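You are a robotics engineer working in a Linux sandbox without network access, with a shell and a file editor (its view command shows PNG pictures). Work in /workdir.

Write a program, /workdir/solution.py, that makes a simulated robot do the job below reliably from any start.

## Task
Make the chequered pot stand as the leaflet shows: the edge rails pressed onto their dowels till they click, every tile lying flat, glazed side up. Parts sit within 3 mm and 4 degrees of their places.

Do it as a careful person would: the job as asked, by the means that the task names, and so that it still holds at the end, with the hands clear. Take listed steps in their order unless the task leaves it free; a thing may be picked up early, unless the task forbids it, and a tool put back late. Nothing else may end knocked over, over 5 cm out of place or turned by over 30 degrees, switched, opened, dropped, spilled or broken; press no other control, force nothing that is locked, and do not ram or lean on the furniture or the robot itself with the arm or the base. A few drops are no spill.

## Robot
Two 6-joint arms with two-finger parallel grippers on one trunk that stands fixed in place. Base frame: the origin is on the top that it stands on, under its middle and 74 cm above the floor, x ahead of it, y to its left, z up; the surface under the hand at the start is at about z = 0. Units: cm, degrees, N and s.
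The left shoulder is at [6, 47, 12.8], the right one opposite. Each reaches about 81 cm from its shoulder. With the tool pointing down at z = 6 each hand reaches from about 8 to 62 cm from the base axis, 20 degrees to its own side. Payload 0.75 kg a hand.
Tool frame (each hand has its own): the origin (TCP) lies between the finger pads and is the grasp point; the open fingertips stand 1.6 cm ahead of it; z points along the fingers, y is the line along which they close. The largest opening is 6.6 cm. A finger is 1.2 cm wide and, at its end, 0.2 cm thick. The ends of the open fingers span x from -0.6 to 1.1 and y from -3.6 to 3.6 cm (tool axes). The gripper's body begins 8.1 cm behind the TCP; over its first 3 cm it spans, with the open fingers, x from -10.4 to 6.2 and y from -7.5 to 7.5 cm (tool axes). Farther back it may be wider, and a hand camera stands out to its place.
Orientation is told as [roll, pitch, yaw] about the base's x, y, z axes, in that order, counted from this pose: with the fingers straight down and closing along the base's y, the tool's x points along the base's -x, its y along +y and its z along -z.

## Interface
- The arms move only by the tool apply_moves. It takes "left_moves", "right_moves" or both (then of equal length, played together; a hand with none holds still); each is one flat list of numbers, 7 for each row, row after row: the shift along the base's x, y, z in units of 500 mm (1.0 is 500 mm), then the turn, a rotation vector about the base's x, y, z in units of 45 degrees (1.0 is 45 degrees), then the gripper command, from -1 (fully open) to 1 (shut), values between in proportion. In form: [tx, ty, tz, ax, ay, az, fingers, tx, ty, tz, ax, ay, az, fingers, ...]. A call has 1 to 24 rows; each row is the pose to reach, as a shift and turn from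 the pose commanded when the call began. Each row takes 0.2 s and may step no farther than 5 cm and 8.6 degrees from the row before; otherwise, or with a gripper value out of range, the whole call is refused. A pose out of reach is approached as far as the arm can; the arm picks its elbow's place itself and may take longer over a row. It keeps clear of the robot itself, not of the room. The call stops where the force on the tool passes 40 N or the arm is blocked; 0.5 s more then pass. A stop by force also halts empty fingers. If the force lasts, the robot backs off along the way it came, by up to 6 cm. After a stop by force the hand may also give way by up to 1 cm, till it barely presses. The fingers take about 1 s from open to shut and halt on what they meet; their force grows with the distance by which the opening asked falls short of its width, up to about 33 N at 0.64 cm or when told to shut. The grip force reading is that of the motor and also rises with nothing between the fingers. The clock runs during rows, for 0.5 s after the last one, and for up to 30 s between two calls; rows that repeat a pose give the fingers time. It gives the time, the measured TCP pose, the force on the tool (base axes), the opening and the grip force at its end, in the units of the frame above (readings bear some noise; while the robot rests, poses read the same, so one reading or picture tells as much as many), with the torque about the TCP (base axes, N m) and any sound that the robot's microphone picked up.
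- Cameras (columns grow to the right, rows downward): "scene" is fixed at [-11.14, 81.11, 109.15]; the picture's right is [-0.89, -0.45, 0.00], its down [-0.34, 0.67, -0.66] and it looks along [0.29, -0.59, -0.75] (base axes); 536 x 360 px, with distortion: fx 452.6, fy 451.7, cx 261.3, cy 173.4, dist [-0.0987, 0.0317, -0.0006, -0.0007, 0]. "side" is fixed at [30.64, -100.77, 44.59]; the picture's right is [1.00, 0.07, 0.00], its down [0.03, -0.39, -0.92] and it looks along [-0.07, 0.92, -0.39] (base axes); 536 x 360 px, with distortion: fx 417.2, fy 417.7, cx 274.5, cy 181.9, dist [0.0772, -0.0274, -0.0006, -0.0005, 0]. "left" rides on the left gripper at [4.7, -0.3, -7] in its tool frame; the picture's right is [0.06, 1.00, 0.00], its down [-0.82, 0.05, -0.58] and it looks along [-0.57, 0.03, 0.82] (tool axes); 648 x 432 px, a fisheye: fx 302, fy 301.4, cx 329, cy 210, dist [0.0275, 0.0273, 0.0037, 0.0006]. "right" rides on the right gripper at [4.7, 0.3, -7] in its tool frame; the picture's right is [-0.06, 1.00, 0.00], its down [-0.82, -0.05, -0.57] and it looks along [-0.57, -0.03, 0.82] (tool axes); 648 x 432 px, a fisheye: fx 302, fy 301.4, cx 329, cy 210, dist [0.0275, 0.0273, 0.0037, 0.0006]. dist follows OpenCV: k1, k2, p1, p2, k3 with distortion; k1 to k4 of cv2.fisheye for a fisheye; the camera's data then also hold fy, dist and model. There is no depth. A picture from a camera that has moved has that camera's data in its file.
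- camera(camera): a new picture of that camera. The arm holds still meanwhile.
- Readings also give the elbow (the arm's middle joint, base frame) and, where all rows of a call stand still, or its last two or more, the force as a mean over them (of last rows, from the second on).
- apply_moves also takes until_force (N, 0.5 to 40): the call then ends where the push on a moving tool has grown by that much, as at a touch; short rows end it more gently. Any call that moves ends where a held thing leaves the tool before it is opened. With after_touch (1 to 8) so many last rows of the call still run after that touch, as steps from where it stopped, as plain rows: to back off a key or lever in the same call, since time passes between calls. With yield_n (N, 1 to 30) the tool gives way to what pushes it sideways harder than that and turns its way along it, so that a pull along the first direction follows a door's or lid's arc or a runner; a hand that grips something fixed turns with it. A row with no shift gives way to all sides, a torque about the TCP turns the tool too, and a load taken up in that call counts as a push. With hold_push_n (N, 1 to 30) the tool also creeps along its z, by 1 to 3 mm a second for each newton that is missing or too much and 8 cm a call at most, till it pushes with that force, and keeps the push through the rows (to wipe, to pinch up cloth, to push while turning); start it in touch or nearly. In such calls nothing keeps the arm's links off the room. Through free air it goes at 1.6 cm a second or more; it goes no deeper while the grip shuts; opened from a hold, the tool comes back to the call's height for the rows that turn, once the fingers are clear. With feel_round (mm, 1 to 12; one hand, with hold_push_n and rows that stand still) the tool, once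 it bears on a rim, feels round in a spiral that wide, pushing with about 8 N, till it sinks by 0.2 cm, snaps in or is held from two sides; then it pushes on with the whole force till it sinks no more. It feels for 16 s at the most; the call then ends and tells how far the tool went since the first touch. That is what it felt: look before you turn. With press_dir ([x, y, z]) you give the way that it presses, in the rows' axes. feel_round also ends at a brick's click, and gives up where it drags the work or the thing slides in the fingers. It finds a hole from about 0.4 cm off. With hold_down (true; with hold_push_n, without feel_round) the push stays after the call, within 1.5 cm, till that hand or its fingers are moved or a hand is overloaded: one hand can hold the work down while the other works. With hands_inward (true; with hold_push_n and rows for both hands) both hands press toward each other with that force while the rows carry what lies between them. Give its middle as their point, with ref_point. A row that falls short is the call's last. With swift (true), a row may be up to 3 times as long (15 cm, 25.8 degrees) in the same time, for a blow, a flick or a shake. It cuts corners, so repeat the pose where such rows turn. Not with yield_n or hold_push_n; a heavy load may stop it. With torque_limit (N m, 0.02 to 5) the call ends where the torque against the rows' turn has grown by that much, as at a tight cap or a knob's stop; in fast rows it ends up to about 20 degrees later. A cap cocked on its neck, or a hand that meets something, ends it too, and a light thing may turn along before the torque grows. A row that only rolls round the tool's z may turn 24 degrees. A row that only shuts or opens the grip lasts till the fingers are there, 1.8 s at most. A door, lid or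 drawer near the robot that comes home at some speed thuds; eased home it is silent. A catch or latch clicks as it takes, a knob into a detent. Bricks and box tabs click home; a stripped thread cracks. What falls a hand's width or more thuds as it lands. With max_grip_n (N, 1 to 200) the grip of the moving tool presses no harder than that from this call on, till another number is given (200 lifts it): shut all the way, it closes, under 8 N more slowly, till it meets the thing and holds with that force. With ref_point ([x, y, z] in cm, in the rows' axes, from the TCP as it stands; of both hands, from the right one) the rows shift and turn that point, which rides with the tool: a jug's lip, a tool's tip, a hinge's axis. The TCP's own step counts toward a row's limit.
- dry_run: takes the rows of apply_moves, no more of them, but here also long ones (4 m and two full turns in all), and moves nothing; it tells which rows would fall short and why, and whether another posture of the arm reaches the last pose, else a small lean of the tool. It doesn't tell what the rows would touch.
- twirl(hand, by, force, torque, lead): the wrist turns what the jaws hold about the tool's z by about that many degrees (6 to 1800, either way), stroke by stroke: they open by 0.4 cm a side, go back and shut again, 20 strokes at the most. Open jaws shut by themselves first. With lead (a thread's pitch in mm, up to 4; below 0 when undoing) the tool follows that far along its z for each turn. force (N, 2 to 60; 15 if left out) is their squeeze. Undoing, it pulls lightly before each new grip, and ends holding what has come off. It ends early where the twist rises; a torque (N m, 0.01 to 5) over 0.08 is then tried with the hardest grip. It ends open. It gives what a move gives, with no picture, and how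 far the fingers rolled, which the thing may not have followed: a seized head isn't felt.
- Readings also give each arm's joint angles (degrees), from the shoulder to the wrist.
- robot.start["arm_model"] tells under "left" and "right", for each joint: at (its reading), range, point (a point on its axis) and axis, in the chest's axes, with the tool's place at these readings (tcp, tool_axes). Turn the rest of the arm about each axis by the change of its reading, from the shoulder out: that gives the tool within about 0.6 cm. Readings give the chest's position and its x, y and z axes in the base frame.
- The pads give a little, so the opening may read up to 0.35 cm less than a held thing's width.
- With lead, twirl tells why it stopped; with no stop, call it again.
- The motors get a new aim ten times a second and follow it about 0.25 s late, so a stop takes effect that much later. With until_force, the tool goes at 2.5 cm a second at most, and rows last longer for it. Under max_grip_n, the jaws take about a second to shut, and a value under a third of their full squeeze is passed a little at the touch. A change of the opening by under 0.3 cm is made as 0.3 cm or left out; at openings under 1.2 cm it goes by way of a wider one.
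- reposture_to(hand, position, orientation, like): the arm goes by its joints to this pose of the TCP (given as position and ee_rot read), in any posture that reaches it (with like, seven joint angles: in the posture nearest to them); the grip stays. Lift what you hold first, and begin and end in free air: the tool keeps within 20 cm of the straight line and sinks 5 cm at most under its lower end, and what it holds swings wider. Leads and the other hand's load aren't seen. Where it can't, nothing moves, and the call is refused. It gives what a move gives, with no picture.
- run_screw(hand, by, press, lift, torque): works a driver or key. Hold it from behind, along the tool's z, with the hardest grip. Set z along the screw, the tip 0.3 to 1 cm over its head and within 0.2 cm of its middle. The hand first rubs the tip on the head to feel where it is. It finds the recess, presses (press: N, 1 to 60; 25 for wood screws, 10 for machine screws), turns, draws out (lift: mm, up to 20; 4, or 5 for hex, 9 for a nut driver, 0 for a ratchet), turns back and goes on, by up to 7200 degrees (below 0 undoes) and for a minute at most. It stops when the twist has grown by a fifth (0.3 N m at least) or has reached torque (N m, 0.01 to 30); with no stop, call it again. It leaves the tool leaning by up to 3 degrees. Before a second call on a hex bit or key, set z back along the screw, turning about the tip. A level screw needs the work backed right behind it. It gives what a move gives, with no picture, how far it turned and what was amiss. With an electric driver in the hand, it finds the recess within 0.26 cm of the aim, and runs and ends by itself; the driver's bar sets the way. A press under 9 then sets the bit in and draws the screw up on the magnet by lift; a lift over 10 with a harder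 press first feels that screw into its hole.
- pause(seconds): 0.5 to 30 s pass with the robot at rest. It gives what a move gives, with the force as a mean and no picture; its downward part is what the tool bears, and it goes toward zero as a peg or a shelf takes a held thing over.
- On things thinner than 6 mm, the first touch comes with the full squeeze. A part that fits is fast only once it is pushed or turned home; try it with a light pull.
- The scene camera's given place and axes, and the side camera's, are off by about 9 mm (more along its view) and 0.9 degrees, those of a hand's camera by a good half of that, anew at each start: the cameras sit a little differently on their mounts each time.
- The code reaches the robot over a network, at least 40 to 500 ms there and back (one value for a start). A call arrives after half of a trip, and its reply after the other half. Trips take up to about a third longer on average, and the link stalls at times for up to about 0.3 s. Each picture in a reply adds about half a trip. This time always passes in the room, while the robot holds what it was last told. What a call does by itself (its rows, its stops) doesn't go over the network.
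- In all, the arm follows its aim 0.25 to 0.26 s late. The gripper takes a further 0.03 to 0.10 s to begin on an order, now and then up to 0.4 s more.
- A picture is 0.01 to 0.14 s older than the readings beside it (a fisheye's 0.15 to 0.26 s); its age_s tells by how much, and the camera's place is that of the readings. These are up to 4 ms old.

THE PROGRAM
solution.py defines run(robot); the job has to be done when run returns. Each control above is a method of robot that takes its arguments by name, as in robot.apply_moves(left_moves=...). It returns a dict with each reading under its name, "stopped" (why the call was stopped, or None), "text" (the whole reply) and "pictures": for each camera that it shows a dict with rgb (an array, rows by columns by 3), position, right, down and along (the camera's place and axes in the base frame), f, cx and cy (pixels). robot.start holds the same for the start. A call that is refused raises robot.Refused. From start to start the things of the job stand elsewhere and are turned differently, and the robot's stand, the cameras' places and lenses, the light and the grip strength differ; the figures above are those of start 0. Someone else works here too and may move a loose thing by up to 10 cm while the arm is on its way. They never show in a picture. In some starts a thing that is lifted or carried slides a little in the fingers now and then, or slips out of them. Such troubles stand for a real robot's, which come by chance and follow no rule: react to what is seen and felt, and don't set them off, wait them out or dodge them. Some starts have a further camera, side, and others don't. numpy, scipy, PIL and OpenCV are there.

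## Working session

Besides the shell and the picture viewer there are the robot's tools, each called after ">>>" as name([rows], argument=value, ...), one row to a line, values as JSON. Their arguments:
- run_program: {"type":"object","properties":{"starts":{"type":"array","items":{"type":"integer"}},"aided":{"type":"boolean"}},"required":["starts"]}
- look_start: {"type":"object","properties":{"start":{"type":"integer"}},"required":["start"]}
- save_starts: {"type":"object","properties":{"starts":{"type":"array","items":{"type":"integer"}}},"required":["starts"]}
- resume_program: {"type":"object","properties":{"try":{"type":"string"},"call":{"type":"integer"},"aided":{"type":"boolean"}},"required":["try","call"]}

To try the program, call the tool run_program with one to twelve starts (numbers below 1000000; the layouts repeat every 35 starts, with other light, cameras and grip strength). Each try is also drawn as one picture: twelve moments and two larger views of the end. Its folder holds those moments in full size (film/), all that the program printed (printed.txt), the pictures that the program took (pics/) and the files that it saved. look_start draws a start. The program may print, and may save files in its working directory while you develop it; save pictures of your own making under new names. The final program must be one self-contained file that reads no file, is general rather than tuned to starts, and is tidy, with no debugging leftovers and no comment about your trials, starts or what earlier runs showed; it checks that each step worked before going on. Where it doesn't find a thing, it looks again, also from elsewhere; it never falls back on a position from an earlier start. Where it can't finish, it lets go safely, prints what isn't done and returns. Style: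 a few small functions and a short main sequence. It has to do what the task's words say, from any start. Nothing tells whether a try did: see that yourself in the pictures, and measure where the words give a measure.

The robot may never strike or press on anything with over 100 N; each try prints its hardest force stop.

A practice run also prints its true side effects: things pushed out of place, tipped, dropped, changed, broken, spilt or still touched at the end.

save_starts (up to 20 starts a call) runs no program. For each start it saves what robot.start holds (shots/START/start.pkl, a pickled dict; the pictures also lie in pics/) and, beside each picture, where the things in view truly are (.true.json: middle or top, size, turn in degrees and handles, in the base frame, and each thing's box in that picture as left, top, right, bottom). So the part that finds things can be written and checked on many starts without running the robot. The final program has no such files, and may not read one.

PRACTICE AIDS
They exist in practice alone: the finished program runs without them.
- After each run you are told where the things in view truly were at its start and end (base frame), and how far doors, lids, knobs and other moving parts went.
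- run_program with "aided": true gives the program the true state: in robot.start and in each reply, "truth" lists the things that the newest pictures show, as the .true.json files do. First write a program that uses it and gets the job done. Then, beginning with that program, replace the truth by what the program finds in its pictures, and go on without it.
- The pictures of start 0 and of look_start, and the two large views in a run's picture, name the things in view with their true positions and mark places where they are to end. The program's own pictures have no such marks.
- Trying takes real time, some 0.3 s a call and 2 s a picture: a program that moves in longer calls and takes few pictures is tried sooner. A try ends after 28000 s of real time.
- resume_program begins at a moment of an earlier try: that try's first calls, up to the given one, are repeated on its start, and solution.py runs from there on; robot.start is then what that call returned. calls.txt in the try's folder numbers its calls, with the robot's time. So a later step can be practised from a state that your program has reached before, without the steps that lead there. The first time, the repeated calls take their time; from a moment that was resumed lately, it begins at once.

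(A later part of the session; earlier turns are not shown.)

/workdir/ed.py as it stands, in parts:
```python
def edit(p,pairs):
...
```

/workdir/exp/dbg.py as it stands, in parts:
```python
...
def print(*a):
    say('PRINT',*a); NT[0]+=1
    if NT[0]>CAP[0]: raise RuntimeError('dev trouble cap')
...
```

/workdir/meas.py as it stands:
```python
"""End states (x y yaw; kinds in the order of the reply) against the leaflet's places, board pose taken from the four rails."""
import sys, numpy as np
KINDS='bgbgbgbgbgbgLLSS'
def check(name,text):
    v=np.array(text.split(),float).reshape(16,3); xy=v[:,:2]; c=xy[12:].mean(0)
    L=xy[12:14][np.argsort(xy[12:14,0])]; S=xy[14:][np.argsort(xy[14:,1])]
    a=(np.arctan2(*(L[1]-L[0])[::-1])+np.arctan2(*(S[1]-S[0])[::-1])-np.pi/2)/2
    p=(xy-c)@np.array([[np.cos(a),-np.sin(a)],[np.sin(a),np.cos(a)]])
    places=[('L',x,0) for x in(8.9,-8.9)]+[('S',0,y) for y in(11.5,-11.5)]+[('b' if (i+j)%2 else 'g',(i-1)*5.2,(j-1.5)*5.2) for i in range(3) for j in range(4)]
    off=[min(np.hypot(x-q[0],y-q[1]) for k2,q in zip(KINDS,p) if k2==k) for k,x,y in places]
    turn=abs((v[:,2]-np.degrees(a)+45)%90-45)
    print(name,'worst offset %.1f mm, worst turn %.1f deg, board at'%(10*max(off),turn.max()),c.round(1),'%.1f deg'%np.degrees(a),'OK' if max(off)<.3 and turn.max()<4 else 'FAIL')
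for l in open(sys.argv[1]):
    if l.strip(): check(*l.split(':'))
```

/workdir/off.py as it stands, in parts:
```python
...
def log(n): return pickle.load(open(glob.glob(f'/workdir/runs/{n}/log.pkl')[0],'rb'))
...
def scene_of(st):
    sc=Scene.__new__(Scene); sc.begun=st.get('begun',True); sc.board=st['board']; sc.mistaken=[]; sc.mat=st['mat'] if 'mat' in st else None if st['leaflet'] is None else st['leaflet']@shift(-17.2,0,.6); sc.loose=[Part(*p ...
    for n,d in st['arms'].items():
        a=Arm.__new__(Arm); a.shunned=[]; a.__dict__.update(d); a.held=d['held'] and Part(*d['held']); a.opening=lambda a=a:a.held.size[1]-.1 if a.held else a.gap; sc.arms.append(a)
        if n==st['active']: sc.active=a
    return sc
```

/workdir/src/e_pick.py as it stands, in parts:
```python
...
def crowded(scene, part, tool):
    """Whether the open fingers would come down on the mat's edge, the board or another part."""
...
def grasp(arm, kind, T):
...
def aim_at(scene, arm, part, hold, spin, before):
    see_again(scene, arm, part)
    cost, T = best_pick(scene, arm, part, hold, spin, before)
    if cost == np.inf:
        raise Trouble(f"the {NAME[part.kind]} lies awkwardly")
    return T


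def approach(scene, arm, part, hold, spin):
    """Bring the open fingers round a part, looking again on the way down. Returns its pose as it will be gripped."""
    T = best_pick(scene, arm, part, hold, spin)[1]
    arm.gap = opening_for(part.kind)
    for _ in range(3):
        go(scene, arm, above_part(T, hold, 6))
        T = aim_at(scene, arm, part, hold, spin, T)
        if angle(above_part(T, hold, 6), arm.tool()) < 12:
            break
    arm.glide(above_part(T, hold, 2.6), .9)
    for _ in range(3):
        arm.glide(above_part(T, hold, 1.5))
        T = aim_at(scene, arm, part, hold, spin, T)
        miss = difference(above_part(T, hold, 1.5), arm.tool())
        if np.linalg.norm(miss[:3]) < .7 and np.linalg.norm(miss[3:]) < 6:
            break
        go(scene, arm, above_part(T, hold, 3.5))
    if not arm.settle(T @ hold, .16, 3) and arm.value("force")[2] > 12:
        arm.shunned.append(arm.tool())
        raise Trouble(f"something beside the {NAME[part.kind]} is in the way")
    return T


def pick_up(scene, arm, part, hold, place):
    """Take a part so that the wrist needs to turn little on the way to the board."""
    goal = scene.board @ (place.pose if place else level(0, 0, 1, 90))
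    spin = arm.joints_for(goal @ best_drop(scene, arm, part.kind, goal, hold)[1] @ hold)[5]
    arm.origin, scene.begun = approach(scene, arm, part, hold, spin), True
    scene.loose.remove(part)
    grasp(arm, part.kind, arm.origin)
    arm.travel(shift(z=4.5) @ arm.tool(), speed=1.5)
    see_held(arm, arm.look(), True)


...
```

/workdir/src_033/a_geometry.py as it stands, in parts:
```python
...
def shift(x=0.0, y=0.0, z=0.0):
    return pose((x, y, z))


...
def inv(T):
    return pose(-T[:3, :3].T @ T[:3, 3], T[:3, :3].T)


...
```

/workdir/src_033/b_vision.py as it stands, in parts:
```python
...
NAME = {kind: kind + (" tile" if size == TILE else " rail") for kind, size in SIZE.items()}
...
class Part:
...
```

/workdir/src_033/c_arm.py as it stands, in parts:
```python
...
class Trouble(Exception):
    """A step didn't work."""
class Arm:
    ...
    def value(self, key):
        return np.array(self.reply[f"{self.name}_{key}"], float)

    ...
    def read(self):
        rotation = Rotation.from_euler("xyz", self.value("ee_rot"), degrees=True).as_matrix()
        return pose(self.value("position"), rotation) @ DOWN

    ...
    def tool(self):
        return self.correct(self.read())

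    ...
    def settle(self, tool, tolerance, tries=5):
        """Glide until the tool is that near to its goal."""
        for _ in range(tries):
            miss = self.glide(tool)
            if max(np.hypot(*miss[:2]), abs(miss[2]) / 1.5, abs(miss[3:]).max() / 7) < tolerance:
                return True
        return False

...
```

View /workdir/v/a.png

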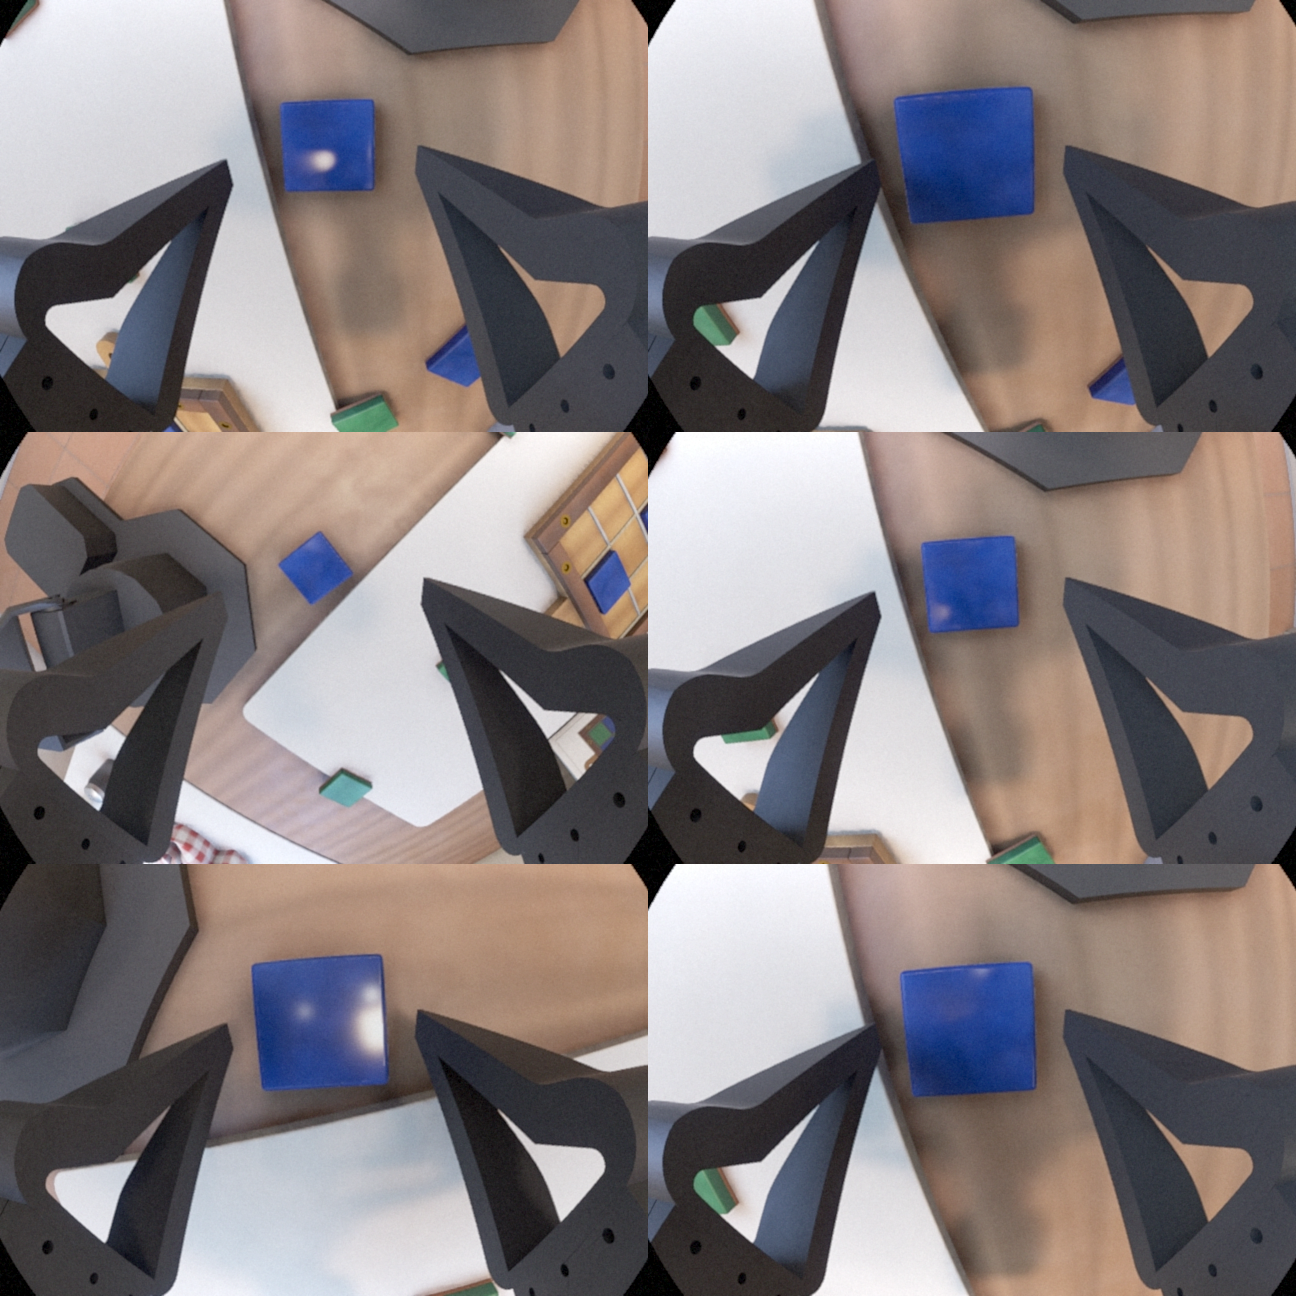

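```bash
cd /workdir; cat > /tmp/a.py <<'E'
exec(open('/workdir/off.py').read())
import os
F=[];Y=[];N=0;C=[]
for d in sorted(glob.glob('/workdir/runs/029_*')+glob.glob('/workdir/runs/031_*')):
    L=log(os.path.basename(d)); run=[]
    for i,e in enumerate(L):
        if e['tag']=='play' and e['where'].endswith('pick_up>settle'): run.append(e); continue
        if run:
            nxt=next((x for x in L[i:i+5] if x['tag']=='pic'),None)
            F+=[(r['reply'][r['n']+'_force'][2],os.path.basename(d),r['call']) for r in run]
            if nxt and nxt['held'] and nxt['where'].endswith('pick_up'):
                part=run[-1]['tool']@nxt['held'][1]
                Y.append(max(abs((inv(r['tool'])@part)[1,3]) for r in run))
                sc=scene_of(nxt['scene']); p=Part(nxt['held'][0],part)
                C.append((crowded(sc,p,run[-1]['tool']),any(crowded(sc,p,run[-1]['tool']@shift(y=s)) for s in(-.5,.5))))
            run=[]
print(len(F),'force z pct',np.percentile([f[0] for f in F],[50,90,99,99.7]),sorted(F)[-8:])
print(len(Y),'sideways miss pct',np.percentile(Y,[50,90,99,100])); print('crowded',np.sum(C,0))
E
python3 /tmp/a.py
```

```text
423 force z pct [ 3.7   5.08 25.62 29.59] [(22.7, '029_start45', 422), (23.4, '031_start60', 451), (25.0, '031_start60', 296), (25.8, '029_start10', 372), (25.8, '031_start60', 468), (26.8, '031_start60', 422), (30.6, '029_start45', 423), (31.8, '031_start60', 452)]
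369 sideways miss pct [0.06 0.13 0.22 0.28]
crowded [1 9]
```

```bash
cd /workdir; cat > /tmp/a.py <<'E'
exec(open('/workdir/off.py').read())
L=log('031_start60')
for e in L:
    if e['tag']=='play' and e['where'].endswith('pick_up>settle') and any(abs(e['call']-c)<3 for c in (296,422,451,468)):
        print(e['call'],e['n'],e['tool'][:3,3],e['reply'][e['n']+'_force'],e['bias'])
E
python3 /tmp/a.py; grep -E '^\[(28[5-9]|29[0-9]|30[0-4]|41[0-9]|42[0-9]|44[0-9]|45[0-9]|46[0-9]|47[0-5]) ' runs/031_start60/out.txt | grep -E 'JOB|held pic|PRINT' | cut -c1-150
```

```text
294 left [24.35  4.28  3.98] [6.0, -2.5, 16.2] [-0.1   1.81 -1.33  0.62  0.84 -0.53]
295 left [24.04  4.18  4.04] [5.9, -3.2, 20.3] [ 0.17  2.07 -0.88  0.74  0.37 -0.61]
296 left [24.06  4.29  4.  ] [6.3, -1.0, 25.0] [ 0.26  2.52 -0.72  0.66  0.18 -0.67]
420 left [22.98  3.26  4.31] [-3.5, 0.1, 16.1] [ 0.37  1.17  0.31 -0.8  -1.24 -0.1 ]
421 left [23.02  3.22  4.24] [-4.6, -0.9, 22.0] [ 0.24  1.77  0.47 -0.95 -1.56 -0.43]
422 left [22.98  3.21  4.13] [-5.5, -2.5, 26.8] [ 0.06  2.36  0.57 -0.95 -1.71 -0.6 ]
450 left [23.08  3.04  4.34] [-2.5, -1.2, 16.0] [ 0.39  0.79  0.57 -0.68 -1.24 -0.07]
451 left [23.08  3.07  4.33] [-4.8, 3.4, 23.4] [ 0.27  1.47  0.65 -0.77 -1.53 -0.55]
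452 left [23.09  3.06  4.31] [-5.6, -0.2, 31.8] [ 0.15  2.14  0.72 -0.84 -1.85 -0.81]
466 left [22.67  3.96  4.01] [1.2, -4.3, 18.5] [ 0.31  0.28  1.53 -0.63 -2.82  0.76]
467 left [22.46  3.95  3.99] [1.0, -3.2, 21.1] [ 0.4   0.64  1.76 -0.36 -3.14  0.91]
468 left [22.44  3.87  4.  ] [1.2, -4.2, 25.8] [ 0.42  1.08  1.85 -0.28 -3.37  1.13]
[288 585.3] JOB left blue [23.04  4.18  2.37] tilt 10 -> [0.  2.6] lean 14 x 0.7
[296 605.6] PRINT Setback: something beside the blue tile is in the way.
[302 617.0] JOB right blue [ 32.41 -27.52   1.76] tilt 1 -> [ 0.  -7.8] lean 20 x 0.9
[412 831.3] JOB left blue [23.2   4.23  1.64] tilt 2 -> [0.  2.6] lean 14 x 0.7
[422 860.3] PRINT Setback: something beside the blue tile is in the way.
[429 875.1] JOB left blue [23.12  4.16  1.71] tilt 1 -> [0.  2.6] lean 20 x 0.9
[443 906.3] JOB left blue [23.2   4.15  1.72] tilt 2 -> [0.  2.6] lean 20 x 0.9
[452 928.9] PRINT Setback: something beside the blue tile is in the way.
[459 943.5] JOB left blue [23.15  4.04  1.68] tilt 1 -> [0.  2.6] lean 14 x 0.7
[468 969.9] PRINT Setback: something beside the blue tile is in the way.
[475 987.5] JOB left blue [23.07  4.11  1.68] tilt 1 -> [0.  2.6] lean 0 x 0.3
```

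```bash
cd /workdir; python3 - <<'E'
from ed import edit
edit('e_pick.py',[
("""    if not arm.settle(T @ hold, .16, 3) and arm.value("force")[2] > 12:
        arm.shunned.append(arm.tool())
        raise Trouble(f"something beside the {NAME[part.kind]} is in the way")
    return T
""","""    return T


def straddle(scene, arm, part, tool):
    \"\"\"Lower the fingers round a part, less widely open where room is short, without bearing on what is in the way.\"\"\"
    if any(crowded(scene, part, tool @ shift(y=y)) for y in (-.5, .5)):
        arm.gap -= .6
    for most in (22, 22, 12):
        if arm.settle(tool, .16, 1):
            return
        if arm.value("force")[2] > most:
            arm.shunned.append(arm.tool())
            raise Trouble(f"something beside the {NAME[part.kind]} is in the way")
"""),
("""Bring the open fingers round a part, looking again on the way down. Returns its pose as it will be gripped.""",
 """Bring the open fingers just over a part, looking again on the way. Returns its pose as it will be gripped."""),
("""    arm.origin, scene.begun = approach(scene, arm, part, hold, spin), True
    scene.loose.remove(part)
    grasp(arm, part.kind, arm.origin)
""","""    taken = approach(scene, arm, part, hold, spin)
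    straddle(scene, arm, part, taken @ hold)
    scene.begun, arm.origin = True, taken
    scene.loose.remove(part)
    grasp(arm, part.kind, taken)
""")])
E
./mk.sh; awk 'length>120{print FILENAME":"FNR": "length}' src/*.py; rm -rf src_034; cp -r src src_034
```

```text
1753 solution.py
```

>>> run_program(starts=[140,112,113,114,115,116,117,118,119,120,121,122])

```text
start 140: the program ran to its end; ended at 1003 s after 512 calls; force stops 0; side effects: none; picture: runs/034_start140/film.png
truly, at the start (base frame, cm): blue tile middle [18.1, 33.3, 1.5], turned 0.0 degrees; green tile middle [32.5, 31.5, 1.8], turned -86.0 degrees; blue tile middle [15.3, -32.8, 0.6], turned -100.0 degrees; green tile middle [16.8, -9.9, 1.3], turned 13.0 degrees; blue tile middle [32.5, 23.5, 1.8], turned -87.0 degrees; green tile middle [35.0, -49.8, 1.8], turned 96.0 degrees; blue tile middle [35.1, -42.0, 1.8], turned 86.0 degrees; green tile middle [16.2, 5.1, 1.2], turned 52.0 degrees; blue tile middle [32.5, 15.5, 1.8], turned -91.0 degrees; green tile middle [32.5, -29.5, 1.8], turned -92.0 degrees; blue tile middle [8.0, -15.7, 0.6], turned 136.0 degrees; green tile middle [3.7, 14.6, 0.6], turned 101.0 degrees; long edge rail middle [41.5, 22.8, 1.8], turned -90.0 degrees; long edge rail middle [47.0, 22.8, 1.8], turned -90.0 degrees; short edge rail middle [41.5, -37.0, 1.8], turned 0.0 degrees; short edge rail middle [47.0, -37.0, 1.8], turned 0.0 degrees
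truly, at the end (base frame, cm): blue tile middle [36.8, -2.2, 3.4], turned 90.0 degrees; green tile middle [31.6, -2.2, 3.4], turned 180.0 degrees; blue tile middle [42.1, -7.5, 3.4], turned 0.0 degrees; green tile middle [42.0, -2.2, 3.4], turned 90.0 degrees; blue tile middle [42.1, 3.0, 3.4], turned -90.0 degrees; green tile middle [42.0, -12.6, 3.4], turned 180.0 degrees; blue tile middle [36.9, -12.7, 3.4], turned 90.0 degrees; green tile middle [36.9, -7.4, 3.4], turned 0.0 degrees; blue tile middle [31.6, 3.0, 3.4], turned -90.0 degrees; green tile middle [31.6, -12.6, 3.4], turned -90.0 degrees; blue tile middle [31.6, -7.5, 3.4], turned 90.0 degrees; green tile middle [36.8, 3.0, 3.4], turned 180.0 degrees; long edge rail middle [45.7, -4.8, 3.4], turned -90.0 degrees; long edge rail middle [27.9, -4.8, 3.4], turned -90.0 degrees; short edge rail middle [36.8, 6.7, 3.4], turned 90.0 degrees; short edge rail middle [36.9, -16.3, 3.4], turned 90.0 degrees
All rails have clicked and all tiles lie flat.

start 112: the program ran to its end; ended at 1146 s after 539 calls; force stops 0; side effects: none; picture: runs/034_start112/film.png
truly, at the start (base frame, cm): blue tile middle [18.5, 33.7, 1.7], turned 137.0 degrees; green tile middle [34.8, 42.5, 1.8], turned -34.0 degrees; blue tile middle [16.3, -13.1, 1.2], turned 109.0 degrees; green tile middle [15.0, -22.5, 0.6], turned 6.0 degrees; blue tile middle [32.5, 33.5, 1.8], turned -87.0 degrees; green tile middle [32.5, -35.5, 1.8], turned -89.0 degrees; blue tile middle [35.2, -26.6, 1.8], turned 77.0 degrees; green tile middle [25.0, 43.5, 1.8], turned -155.0 degrees; blue tile middle [32.5, 25.5, 1.8], turned -91.0 degrees; green tile middle [32.5, -19.5, 1.8], turned -92.0 degrees; blue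 tile middle [20.6, -40.5, 1.7], turned -108.0 degrees; green tile middle [20.9, 15.7, 1.8], turned -125.0 degrees; long edge rail middle [41.5, 32.8, 1.8], turned -90.0 degrees; long edge rail middle [47.0, 32.8, 1.8], turned -90.0 degrees; short edge rail middle [41.5, -27.0, 1.8], turned 0.0 degrees; short edge rail middle [47.0, -27.0, 1.8], turned 0.0 degrees
truly, at the end (base frame, cm): blue tile middle [31.5, 12.6, 3.4], turned 180.0 degrees; green tile middle [36.7, 12.6, 3.4], turned -91.0 degrees; blue tile middle [41.9, 2.1, 3.4], turned 0.0 degrees; green tile middle [41.8, -3.0, 3.4], turned 0.0 degrees; blue tile middle [36.7, 7.4, 3.4], turned -90.0 degrees; green tile middle [31.4, -2.9, 3.4], turned -90.0 degrees; blue tile middle [36.7, -3.0, 3.4], turned 90.0 degrees; green tile middle [41.9, 7.4, 3.4], turned 90.0 degrees; blue tile middle [42.0, 12.6, 3.4], turned -90.0 degrees; green tile middle [36.7, 2.2, 3.4], turned -90.0 degrees; blue tile middle [31.5, 2.3, 3.4], turned 90.0 degrees; green tile middle [31.5, 7.5, 3.4], turned -90.0 degrees; long edge rail middle [45.6, 4.7, 3.4], turned -90.0 degrees; long edge rail middle [27.8, 4.9, 3.4], turned -90.0 degrees; short edge rail middle [36.8, 16.3, 3.4], turned 90.0 degrees; short edge rail middle [36.6, -6.7, 3.4], turned 90.0 degrees
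All rails have clicked and all tiles lie flat.

start 113: the program ran to its end; ended at 980 s after 511 calls; force stops 0; side effects: none; picture: runs/034_start113/film.png
truly, at the start (base frame, cm): blue tile middle [17.0, 33.6, 1.3], turned 66.0 degrees; green tile middle [35.5, 32.1, 1.8], turned 177.0 degrees; blue tile middle [27.8, -37.6, 1.8], turned 146.0 degrees; green tile middle [23.4, -49.4, 1.8], turned 83.0 degrees; blue tile middle [32.5, 23.5, 1.8], turned -88.0 degrees; green tile middle [34.9, -49.8, 1.8], turned -120.0 degrees; blue tile middle [35.4, -41.1, 1.8], turned -173.0 degrees; green tile middle [22.4, 1.5, 1.8], turned 108.0 degrees; blue tile middle [32.5, 15.5, 1.8], turned -91.0 degrees; green tile middle [32.5, -29.5, 1.8], turned -92.0 degrees; blue tile middle [11.4, -25.3, 0.6], turned -160.0 degrees; green tile middle [25.6, 37.4, 1.4], turned -176.0 degrees; long edge rail middle [41.5, 22.8, 1.8], turned -90.0 degrees; long edge rail middle [47.0, 22.8, 1.8], turned -90.0 degrees; short edge rail middle [41.5, -37.0, 1.8], turned 0.0 degrees; short edge rail middle [47.0, -37.0, 1.8], turned 0.0 degrees
truly, at the end (base frame, cm): blue tile middle [41.8, 3.0, 3.4], turned -180.0 degrees; green tile middle [36.6, 3.0, 3.4], turned 90.0 degrees; blue tile middle [41.9, -7.4, 3.4], turned -90.0 degrees; green tile middle [36.6, -7.4, 3.4], turned 180.0 degrees; blue tile middle [36.6, -2.3, 3.4], turned -90.0 degrees; green tile middle [41.8, -2.3, 3.4], turned -180.0 degrees; blue tile middle [31.4, -7.5, 3.4], turned -90.0 degrees; green tile middle [41.8, -12.6, 3.4], turned 90.0 degrees; blue tile middle [31.5, 3.0, 3.4], turned -90.0 degrees; green tile middle [31.4, -12.6, 3.4], turned -90.0 degrees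; blue tile middle [36.6, -12.7, 3.4], turned -180.0 degrees; green tile middle [31.4, -2.2, 3.4], turned 90.0 degrees; long edge rail middle [45.5, -4.8, 3.4], turned -90.0 degrees; long edge rail middle [27.7, -4.9, 3.4], turned -90.0 degrees; short edge rail middle [36.6, 6.7, 3.4], turned 90.0 degrees; short edge rail middle [36.6, -16.3, 3.4], turned 90.0 degrees
Setback: the green tile doesn't sit well in the fingers.
Setback: stopped in row 1 (right hand): the held thing left the tool; the commanded pose is now the measured one.
All rails have clicked and all tiles lie flat.

start 114: the program ran to its end; ended at 950 s after 514 calls; force stops 0; side effects: none; picture: runs/034_start114/film.png
truly, at the start (base frame, cm): blue tile middle [16.2, 19.6, 1.2], turned -36.0 degrees; green tile middle [35.4, 35.7, 1.8], turned -8.0 degrees; blue tile middle [21.3, -10.3, 1.8], turned 73.0 degrees; green tile middle [21.2, -21.0, 1.8], turned -74.0 degrees; blue tile middle [34.5, 23.8, 1.8], turned -16.0 degrees; green tile middle [32.5, -41.0, 1.8], turned 177.0 degrees; blue tile middle [42.1, -50.4, 1.7], turned 9.0 degrees; green tile middle [16.5, 9.8, 1.3], turned 66.0 degrees; blue tile middle [32.5, 15.5, 1.8], turned -91.0 degrees; green tile middle [32.5, -29.5, 1.8], turned -92.0 degrees; blue tile middle [25.2, -34.2, 1.8], turned 30.0 degrees; green tile middle [17.3, 32.3, 1.3], turned 177.0 degrees; long edge rail middle [41.5, 22.8, 1.8], turned -90.0 degrees; long edge rail middle [47.0, 22.8, 1.8], turned -90.0 degrees; short edge rail middle [41.5, -37.0, 1.8], turned 0.0 degrees; short edge rail middle [47.0, -37.0, 1.8], turned 0.0 degrees
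truly, at the end (base frame, cm): blue tile middle [41.8, 3.0, 3.4], turned 90.0 degrees; green tile middle [36.6, 3.0, 3.4], turned -90.0 degrees; blue tile middle [41.8, -7.5, 3.4], turned 90.0 degrees; green tile middle [31.4, -12.6, 3.4], turned -90.0 degrees; blue tile middle [31.5, 2.9, 3.4], turned 0.0 degrees; green tile middle [41.9, -12.6, 3.4], turned 180.0 degrees; blue tile middle [31.5, -7.4, 3.4], turned 90.0 degrees; green tile middle [31.4, -2.3, 3.4], turned 180.0 degrees; blue tile middle [36.6, -2.3, 3.4], turned -90.0 degrees; green tile middle [36.6, -7.4, 3.4], turned -90.0 degrees; blue tile middle [36.6, -12.7, 3.4], turned 0.0 degrees; green tile middle [41.9, -2.3, 3.4], turned -90.0 degrees; long edge rail middle [45.5, -4.9, 3.4], turned -90.0 degrees; long edge rail middle [27.7, -4.9, 3.4], turned -90.0 degrees; short edge rail middle [36.7, 6.6, 3.4], turned 90.0 degrees; short edge rail middle [36.6, -16.4, 3.4], turned 90.0 degrees
All rails have clicked and all tiles lie flat.

start 115: the program ran to its end; ended at 903 s after 505 calls; force stops 0; side effects: none; picture: runs/034_start115/film.png
truly, at the start (base frame, cm): blue tile middle [17.5, 19.4, 1.4], turned -81.0 degrees; green tile middle [33.0, 34.4, 1.8], turned 81.0 degrees; blue tile middle [24.0, -38.7, 1.8], turned 176.0 degrees; green tile middle [17.0, -5.8, 1.3], turned 29.0 degrees; blue tile middle [35.9, 24.6, 1.8], turned -92.0 degrees; green tile middle [34.9, -49.3, 1.8], turned 28.0 degrees; blue tile middle [32.5, -37.5, 1.8], turned -87.0 degrees; green tile middle [16.6, 12.1, 1.2], turned -91.0 degrees; blue tile middle [31.2, 18.1, 1.8], turned 95.0 degrees; green tile middle [36.8, -26.9, 1.8], turned 95.0 degrees; blue tile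 middle [21.9, -25.3, 1.8], turned -80.0 degrees; green tile middle [3.2, 22.8, 0.6], turned -161.0 degrees; long edge rail middle [41.5, 22.8, 1.8], turned -90.0 degrees; long edge rail middle [47.0, 22.8, 1.8], turned -90.0 degrees; short edge rail middle [41.5, -37.0, 1.8], turned 0.0 degrees; short edge rail middle [47.0, -37.0, 1.8], turned 0.0 degrees
truly, at the end (base frame, cm): blue tile middle [31.6, 3.0, 3.4], turned 0.0 degrees; green tile middle [31.7, -2.3, 3.4], turned 0.0 degrees; blue tile middle [42.1, -7.5, 3.4], turned -90.0 degrees; green tile middle [31.7, -12.7, 3.4], turned 0.0 degrees; blue tile middle [42.1, 2.9, 3.4], turned -180.0 degrees; green tile middle [36.9, -7.5, 3.4], turned 90.0 degrees; blue tile middle [31.7, -7.5, 3.4], turned -90.0 degrees; green tile middle [36.9, 2.9, 3.4], turned 0.0 degrees; blue tile middle [36.9, -2.2, 3.4], turned 90.0 degrees; green tile middle [42.1, -12.7, 3.4], turned 90.0 degrees; blue tile middle [36.9, -12.7, 3.4], turned -90.0 degrees; green tile middle [42.1, -2.3, 3.4], turned -89.0 degrees; long edge rail middle [45.8, -4.8, 3.4], turned -90.0 degrees; long edge rail middle [28.0, -4.9, 3.4], turned -90.0 degrees; short edge rail middle [36.9, 6.6, 3.4], turned 90.0 degrees; short edge rail middle [36.9, -16.4, 3.4], turned 90.0 degrees
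All rails have clicked and all tiles lie flat.

start 116: the program ran to its end; ended at 1123 s after 540 calls; force stops 0; side effects: none; picture: runs/034_start116/film.png
truly, at the start (base frame, cm): blue tile middle [23.2, 16.6, 1.8], turned 90.0 degrees; green tile middle [32.3, 34.7, 1.8], turned 133.0 degrees; blue tile middle [18.7, -3.2, 1.7], turned -26.0 degrees; green tile middle [16.1, -20.2, 1.2], turned -134.0 degrees; blue tile middle [32.7, 27.2, 1.8], turned 10.0 degrees; green tile middle [38.5, -49.9, 1.8], turned 69.0 degrees; blue tile middle [35.3, -38.1, 1.8], turned -106.0 degrees; green tile middle [18.7, 6.9, 1.7], turned -67.0 degrees; blue tile middle [35.8, 16.4, 1.8], turned -177.0 degrees; green tile middle [32.5, -29.5, 1.8], turned -92.0 degrees; blue tile middle [22.1, -32.3, 1.8], turned -72.0 degrees; green tile middle [12.5, 25.2, 0.6], turned 12.0 degrees; long edge rail middle [41.5, 22.8, 1.8], turned -90.0 degrees; long edge rail middle [47.0, 22.8, 1.8], turned -90.0 degrees; short edge rail middle [41.5, -37.0, 1.8], turned 0.0 degrees; short edge rail middle [47.0, -37.0, 1.8], turned 0.0 degrees
truly, at the end (base frame, cm): blue tile middle [31.7, 3.1, 3.4], turned 91.0 degrees; green tile middle [36.9, 3.1, 3.4], turned 91.0 degrees; blue tile middle [31.8, -7.4, 3.4], turned -89.0 degrees; green tile middle [37.0, -7.3, 3.4], turned -179.0 degrees; blue tile middle [42.1, 3.2, 3.4], turned 1.0 degrees; green tile middle [42.3, -12.4, 3.4], turned 91.0 degrees; blue tile middle [37.1, -12.5, 3.4], turned -89.0 degrees; green tile middle [31.9, -12.5, 3.4], turned -90.0 degrees; blue tile middle [37.0, -2.0, 3.4], turned -179.0 degrees; green tile middle [42.2, -2.0, 3.4], turned 1.0 degrees;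 blue tile middle [42.2, -7.3, 3.4], turned 1.0 degrees; green tile middle [31.8, -2.1, 3.4], turned 1.0 degrees; long edge rail middle [45.9, -4.6, 3.4], turned -89.0 degrees; long edge rail middle [28.1, -4.8, 3.4], turned -89.0 degrees; short edge rail middle [36.8, 6.8, 3.4], turned 91.0 degrees; short edge rail middle [37.1, -16.2, 3.4], turned 91.0 degrees
Setback: the long rail isn't where it was.
All rails have clicked and all tiles lie flat.

start 117: the program ran to its end; ended at 1059 s after 534 calls; force stops 0; side effects: none; picture: runs/034_start117/film.png
truly, at the start (base frame, cm): blue tile middle [20.6, 20.7, 1.8], turned 82.0 degrees; green tile middle [32.5, 41.5, 1.8], turned -86.0 degrees; blue tile middle [19.2, -18.1, 1.8], turned 154.0 degrees; green tile middle [15.7, -28.5, 0.6], turned 103.0 degrees; blue tile middle [32.5, 33.5, 1.8], turned -88.0 degrees; green tile middle [36.1, -39.2, 1.8], turned 106.0 degrees; blue tile middle [32.7, -31.9, 1.8], turned -159.0 degrees; green tile middle [12.0, 9.1, 0.6], turned 122.0 degrees; blue tile middle [32.5, 25.5, 1.8], turned -91.0 degrees; green tile middle [32.5, -19.5, 1.8], turned -92.0 degrees; blue tile middle [22.0, -7.4, 1.8], turned 67.0 degrees; green tile middle [22.4, 45.2, 1.8], turned -46.0 degrees; long edge rail middle [41.5, 32.8, 1.8], turned -90.0 degrees; long edge rail middle [47.0, 32.8, 1.8], turned -90.0 degrees; short edge rail middle [41.5, -27.0, 1.8], turned 0.0 degrees; short edge rail middle [47.0, -27.0, 1.8], turned 0.0 degrees
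truly, at the end (base frame, cm): blue tile middle [41.9, 12.9, 3.4], turned 91.0 degrees; green tile middle [36.6, 12.8, 3.4], turned -90.0 degrees; blue tile middle [36.9, -2.8, 3.4], turned -179.0 degrees; green tile middle [31.7, -2.8, 3.4], turned 91.0 degrees; blue tile middle [36.7, 7.7, 3.4], turned -89.0 degrees; green tile middle [36.7, 2.4, 3.4], turned -179.0 degrees; blue tile middle [31.6, 2.3, 3.4], turned -89.0 degrees; green tile middle [31.5, 7.6, 3.4], turned -179.0 degrees; blue tile middle [31.4, 12.8, 3.4], turned -89.0 degrees; green tile middle [42.1, -2.7, 3.4], turned -90.0 degrees; blue tile middle [42.0, 2.4, 3.4], turned 1.0 degrees; green tile middle [41.9, 7.7, 3.4], turned -179.0 degrees; long edge rail middle [45.7, 5.1, 3.4], turned -89.0 degrees; long edge rail middle [27.9, 4.9, 3.4], turned -89.0 degrees; short edge rail middle [36.6, 16.5, 3.4], turned 91.0 degrees; short edge rail middle [36.9, -6.5, 3.4], turned 91.0 degrees
Setback: the short rail isn't where it was.
All rails have clicked and all tiles lie flat.

start 118: the program ran to its end; ended at 1034 s after 558 calls; force stops 0; side effects: none; picture: runs/034_start118/film.png
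truly, at the start (base frame, cm): blue tile middle [19.4, 9.9, 1.8], turned 150.0 degrees; green tile middle [34.2, 45.1, 1.8], turned 97.0 degrees; blue tile middle [17.8, -5.5, 1.4], turned -94.0 degrees; green tile middle [21.5, -27.5, 1.8], turned -124.0 degrees; blue tile middle [32.5, 33.5, 1.8], turned -88.0 degrees; green tile middle [38.2, -40.7, 1.6], turned 63.0 degrees; blue tile middle [35.2, -27.7, 1.8], turned 60.0 degrees; green tile middle [19.2, 25.3, 1.8], turned 96.0 degrees; blue tile middle [32.5, 25.5, 1.8], turned -91.0 degrees; green tile middle [32.5, -19.5, 1.8], turned -92.0 degrees; blue tile middle [16.6, -15.2, 1.2], turned -165.0 degrees; green tile middle [21.7, 43.2, 1.8], turned 101.0 degrees; long edge rail middle [41.5, 32.8, 1.8], turned -90.0 degrees; long edge rail middle [47.0, 32.8, 1.8], turned -90.0 degrees; short edge rail middle [41.5, -27.0, 1.8], turned 0.0 degrees; short edge rail middle [47.0, -27.0, 1.8], turned 0.0 degrees
truly, at the end (base frame, cm): blue tile middle [42.0, 2.4, 3.4], turned 179.0 degrees; green tile middle [36.9, 12.9, 3.4], turned -1.0 degrees; blue tile middle [42.1, 12.7, 3.4], turned -1.0 degrees; green tile middle [36.8, 2.5, 3.4], turned -91.0 degrees; blue tile middle [36.8, 7.7, 3.4], turned -91.0 degrees; green tile middle [31.4, -2.7, 3.4], turned 89.0 degrees; blue tile middle [31.5, 2.6, 3.4], turned 89.0 degrees; green tile middle [31.6, 7.8, 3.4], turned 89.0 degrees; blue tile middle [31.8, 12.9, 3.4], turned -91.0 degrees; green tile middle [41.8, -2.9, 3.4], turned -91.0 degrees; blue tile middle [36.7, -2.8, 3.4], turned -91.0 degrees; green tile middle [42.0, 7.6, 3.4], turned 179.0 degrees; long edge rail middle [45.7, 4.9, 3.4], turned -91.0 degrees; long edge rail middle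 [27.9, 5.2, 3.4], turned -91.0 degrees; short edge rail middle [37.0, 16.6, 3.4], turned 89.0 degrees; short edge rail middle [36.6, -6.4, 3.4], turned 89.0 degrees
All rails have clicked and all tiles lie flat.

start 119: the program ran to its end; ended at 1279 s after 561 calls; force stops 0; side effects: none; picture: runs/034_start119/film.png
truly, at the start (base frame, cm): blue tile middle [11.1, 25.6, 0.6], turned 14.0 degrees; green tile middle [33.9, 44.1, 1.8], turned 0.0 degrees; blue tile middle [18.4, -16.5, 1.6], turned 155.0 degrees; green tile middle [20.9, 2.7, 1.8], turned 115.0 degrees; blue tile middle [32.5, 33.5, 1.8], turned -87.0 degrees; green tile middle [34.5, -41.3, 1.4], turned 72.0 degrees; blue tile middle [32.1, -32.4, 1.8], turned 54.0 degrees; green tile middle [28.5, 22.3, 1.8], turned 70.0 degrees; blue tile middle [52.2, 30.8, 1.4], turned 4.0 degrees; green tile middle [32.5, -19.5, 1.8], turned -92.0 degrees; blue tile middle [20.3, -28.2, 1.8], turned 110.0 degrees; green tile middle [20.1, 41.2, 1.8], turned 168.0 degrees; long edge rail middle [41.5, 32.8, 1.8], turned -90.0 degrees; long edge rail middle [47.0, 32.8, 1.8], turned -90.0 degrees; short edge rail middle [41.5, -27.0, 1.8], turned 0.0 degrees; short edge rail middle [47.0, -27.0, 1.8], turned 0.0 degrees
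truly, at the end (base frame, cm): blue tile middle [36.5, 7.6, 3.4], turned 91.0 degrees; green tile middle [31.4, 7.5, 3.4], turned 1.0 degrees; blue tile middle [41.9, 2.4, 3.4], turned 91.0 degrees; green tile middle [41.8, 7.6, 3.4], turned -179.0 degrees; blue tile middle [31.4, 12.6, 3.4], turned -89.0 degrees; green tile middle [31.5, -2.9, 3.4], turned -179.0 degrees; blue tile middle [31.5, 2.3, 3.4], turned 91.0 degrees; green tile middle [36.6, 2.4, 3.4], turned 0.0 degrees; blue tile middle [41.7, 12.8, 3.4], turned 1.0 degrees; green tile middle [41.9, -2.8, 3.4], turned -89.0 degrees; blue tile middle [36.7, -2.9, 3.4], turned -179.0 degrees; green tile middle [36.6, 12.7, 3.4], turned -179.0 degrees; long edge rail middle [45.5, 5.0, 3.4], turned -89.0 degrees; long edge rail middle [27.7, 4.8, 3.4], turned -89.0 degrees; short edge rail middle [36.5, 16.4, 3.4], turned 91.0 degrees; short edge rail middle [36.8, -6.6, 3.4], turned 91.0 degrees
Setback: stopped in row 8 (right hand): the held thing left the tool; the commanded pose is now the measured one.
All rails have clicked and all tiles lie flat.

start 120: the program ran to its end; ended at 932 s after 524 calls; force stops 0; side effects: none; picture: runs/034_start120/film.png
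truly, at the start (base frame, cm): blue tile middle [18.5, 35.2, 1.7], turned -47.0 degrees; green tile middle [33.6, 35.6, 1.8], turned -150.0 degrees; blue tile middle [9.0, -29.0, 0.6], turned -29.0 degrees; green tile middle [9.6, -17.9, 0.6], turned 29.0 degrees; blue tile middle [32.5, 23.5, 1.8], turned -87.0 degrees; green tile middle [37.2, -49.2, 1.8], turned -95.0 degrees; blue tile middle [32.5, -37.5, 1.8], turned -87.0 degrees; green tile middle [19.5, -0.7, 1.8], turned -86.0 degrees; blue tile middle [32.5, 15.5, 1.8], turned -91.0 degrees; green tile middle [33.7, -27.7, 1.8], turned 42.0 degrees; blue tile middle [25.3, -51.0, 1.5], turned 71.0 degrees; green tile middle [11.9, 21.6, 0.6], turned -93.0 degrees; long edge rail middle [41.5, 22.8, 1.8], turned -90.0 degrees; long edge rail middle [47.0, 22.8, 1.8], turned -90.0 degrees; short edge rail middle [41.5, -37.0, 1.8], turned 0.0 degrees; short edge rail middle [47.0, -37.0, 1.8], turned 0.0 degrees
truly, at the end (base frame, cm): blue tile middle [42.0, 2.8, 3.4], turned 90.0 degrees; green tile middle [31.6, -2.5, 3.4], turned 90.0 degrees; blue tile middle [31.6, -7.7, 3.4], turned -90.0 degrees; green tile middle [42.0, -2.4, 3.4], turned -90.0 degrees; blue tile middle [36.8, -2.5, 3.4], turned -90.0 degrees; green tile middle [36.8, -7.7, 3.4], turned 0.0 degrees; blue tile middle [36.9, -12.9, 3.4], turned -90.0 degrees; green tile middle [42.0, -12.9, 3.4], turned -90.0 degrees; blue tile middle [31.6, 2.8, 3.4], turned -90.0 degrees; green tile middle [31.7, -12.9, 3.4], turned 90.0 degrees; blue tile middle [42.0, -7.6, 3.4], turned -180.0 degrees; green tile middle [36.8, 2.7, 3.4], turned -90.0 degrees; long edge rail middle [45.7, -5.0, 3.4], turned -90.0 degrees; long edge rail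 middle [27.9, -5.1, 3.4], turned -90.0 degrees; short edge rail middle [36.8, 6.4, 3.4], turned 90.0 degrees; short edge rail middle [36.9, -16.6, 3.4], turned 90.0 degrees
All rails have clicked and all tiles lie flat.

start 121: the program ran to its end; ended at 1101 s after 547 calls; force stops 0; side effects: none; picture: runs/034_start121/film.png
truly, at the start (base frame, cm): blue tile middle [14.4, 24.4, 0.6], turned -112.0 degrees; green tile middle [33.1, 35.5, 1.8], turned -150.0 degrees; blue tile middle [17.4, -32.3, 1.4], turned 75.0 degrees; green tile middle [17.0, -13.2, 1.2], turned -91.0 degrees; blue tile middle [31.2, 26.1, 1.8], turned 136.0 degrees; green tile middle [32.2, -47.0, 1.8], turned -14.0 degrees; blue tile middle [32.5, -37.5, 1.8], turned -87.0 degrees; green tile middle [19.4, 10.6, 1.8], turned -71.0 degrees; blue tile middle [35.9, 17.3, 1.8], turned -116.0 degrees; green tile middle [32.5, -29.5, 1.8], turned -92.0 degrees; blue tile middle [17.7, -22.4, 1.4], turned -10.0 degrees; green tile middle [18.3, 2.3, 1.6], turned 93.0 degrees; long edge rail middle [41.5, 22.8, 1.8], turned -90.0 degrees; long edge rail middle [47.0, 22.8, 1.8], turned -90.0 degrees; short edge rail middle [41.5, -37.0, 1.8], turned 0.0 degrees; short edge rail middle [47.0, -37.0, 1.8], turned 0.0 degrees
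truly, at the end (base frame, cm): blue tile middle [31.7, 3.0, 3.4], turned -90.0 degrees; green tile middle [31.7, -2.2, 3.4], turned 180.0 degrees; blue tile middle [42.1, -7.5, 3.4], turned -90.0 degrees; green tile middle [42.0, -12.7, 3.4], turned -90.0 degrees; blue tile middle [36.8, -2.3, 3.4], turned 90.0 degrees; green tile middle [36.8, -7.5, 3.4], turned 0.0 degrees; blue tile middle [31.6, -7.5, 3.4], turned -90.0 degrees; green tile middle [42.0, -2.3, 3.4], turned 0.0 degrees; blue tile middle [42.1, 2.9, 3.4], turned 180.0 degrees; green tile middle [31.7, -12.7, 3.4], turned -90.0 degrees; blue tile middle [36.8, -12.7, 3.4], turned 0.0 degrees; green tile middle [36.9, 2.9, 3.4], turned 0.0 degrees; long edge rail middle [45.8, -4.9, 3.4], turned -90.0 degrees; long edge rail middle [28.0, -4.9, 3.4], turned -90.0 degrees; short edge rail middle [36.8, -16.4, 3.4], turned 90.0 degrees; short edge rail middle [36.9, 6.6, 3.4], turned -90.0 degrees
All rails have clicked and all tiles lie flat.

start 122: the program ran to its end; ended at 1040 s after 570 calls; force stops 0; side effects: none; picture: runs/034_start122/film.png
truly, at the start (base frame, cm): blue tile middle [24.9, 21.9, 1.8], turned 34.0 degrees; green tile middle [31.7, 39.7, 1.8], turned -137.0 degrees; blue tile middle [16.8, -4.3, 1.3], turned 39.0 degrees; green tile middle [8.3, -20.5, 0.6], turned -56.0 degrees; blue tile middle [32.5, 28.5, 1.8], turned -87.0 degrees; green tile middle [41.3, -45.3, 1.7], turned -36.0 degrees; blue tile middle [34.5, -34.8, 1.8], turned -6.0 degrees; green tile middle [17.2, 34.0, 1.4], turned 123.0 degrees; blue tile middle [32.5, 20.5, 1.8], turned -91.0 degrees; green tile middle [35.1, -22.7, 1.8], turned 119.0 degrees; blue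 tile middle [6.1, -29.4, 0.6], turned -122.0 degrees; green tile middle [16.6, 17.1, 1.3], turned 160.0 degrees; long edge rail middle [41.5, 27.8, 1.8], turned -90.0 degrees; long edge rail middle [47.0, 27.8, 1.8], turned -90.0 degrees; short edge rail middle [41.5, -32.0, 1.8], turned 0.0 degrees; short edge rail middle [47.0, -32.0, 1.8], turned 0.0 degrees
truly, at the end (base frame, cm): blue tile middle [31.4, -2.8, 3.4], turned 0.0 degrees; green tile middle [41.9, 2.5, 3.4], turned -180.0 degrees; blue tile middle [41.8, 7.7, 3.4], turned 90.0 degrees; green tile middle [31.4, -7.9, 3.4], turned -90.0 degrees; blue tile middle [31.5, 7.7, 3.4], turned -90.0 degrees; green tile middle [41.8, -7.9, 3.4], turned 0.0 degrees; blue tile middle [41.8, -2.6, 3.4], turned 90.0 degrees; green tile middle [36.6, 7.7, 3.4], turned -180.0 degrees; blue tile middle [36.6, 2.5, 3.4], turned -90.0 degrees; green tile middle [36.6, -2.7, 3.4], turned -180.0 degrees; blue tile middle [36.7, -7.9, 3.4], turned -180.0 degrees; green tile middle [31.4, 2.5, 3.4], turned -180.0 degrees; long edge rail middle [27.7, -0.1, 3.4], turned -90.0 degrees; long edge rail middle [45.5, -0.1, 3.4], turned -90.0 degrees; short edge rail middle [36.6, -11.6, 3.4], turned 90.0 degrees; short edge rail middle [36.6, 11.4, 3.4], turned 90.0 degrees
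Setback: the long rail isn't where it was.
All rails have clicked and all tiles lie flat.
```

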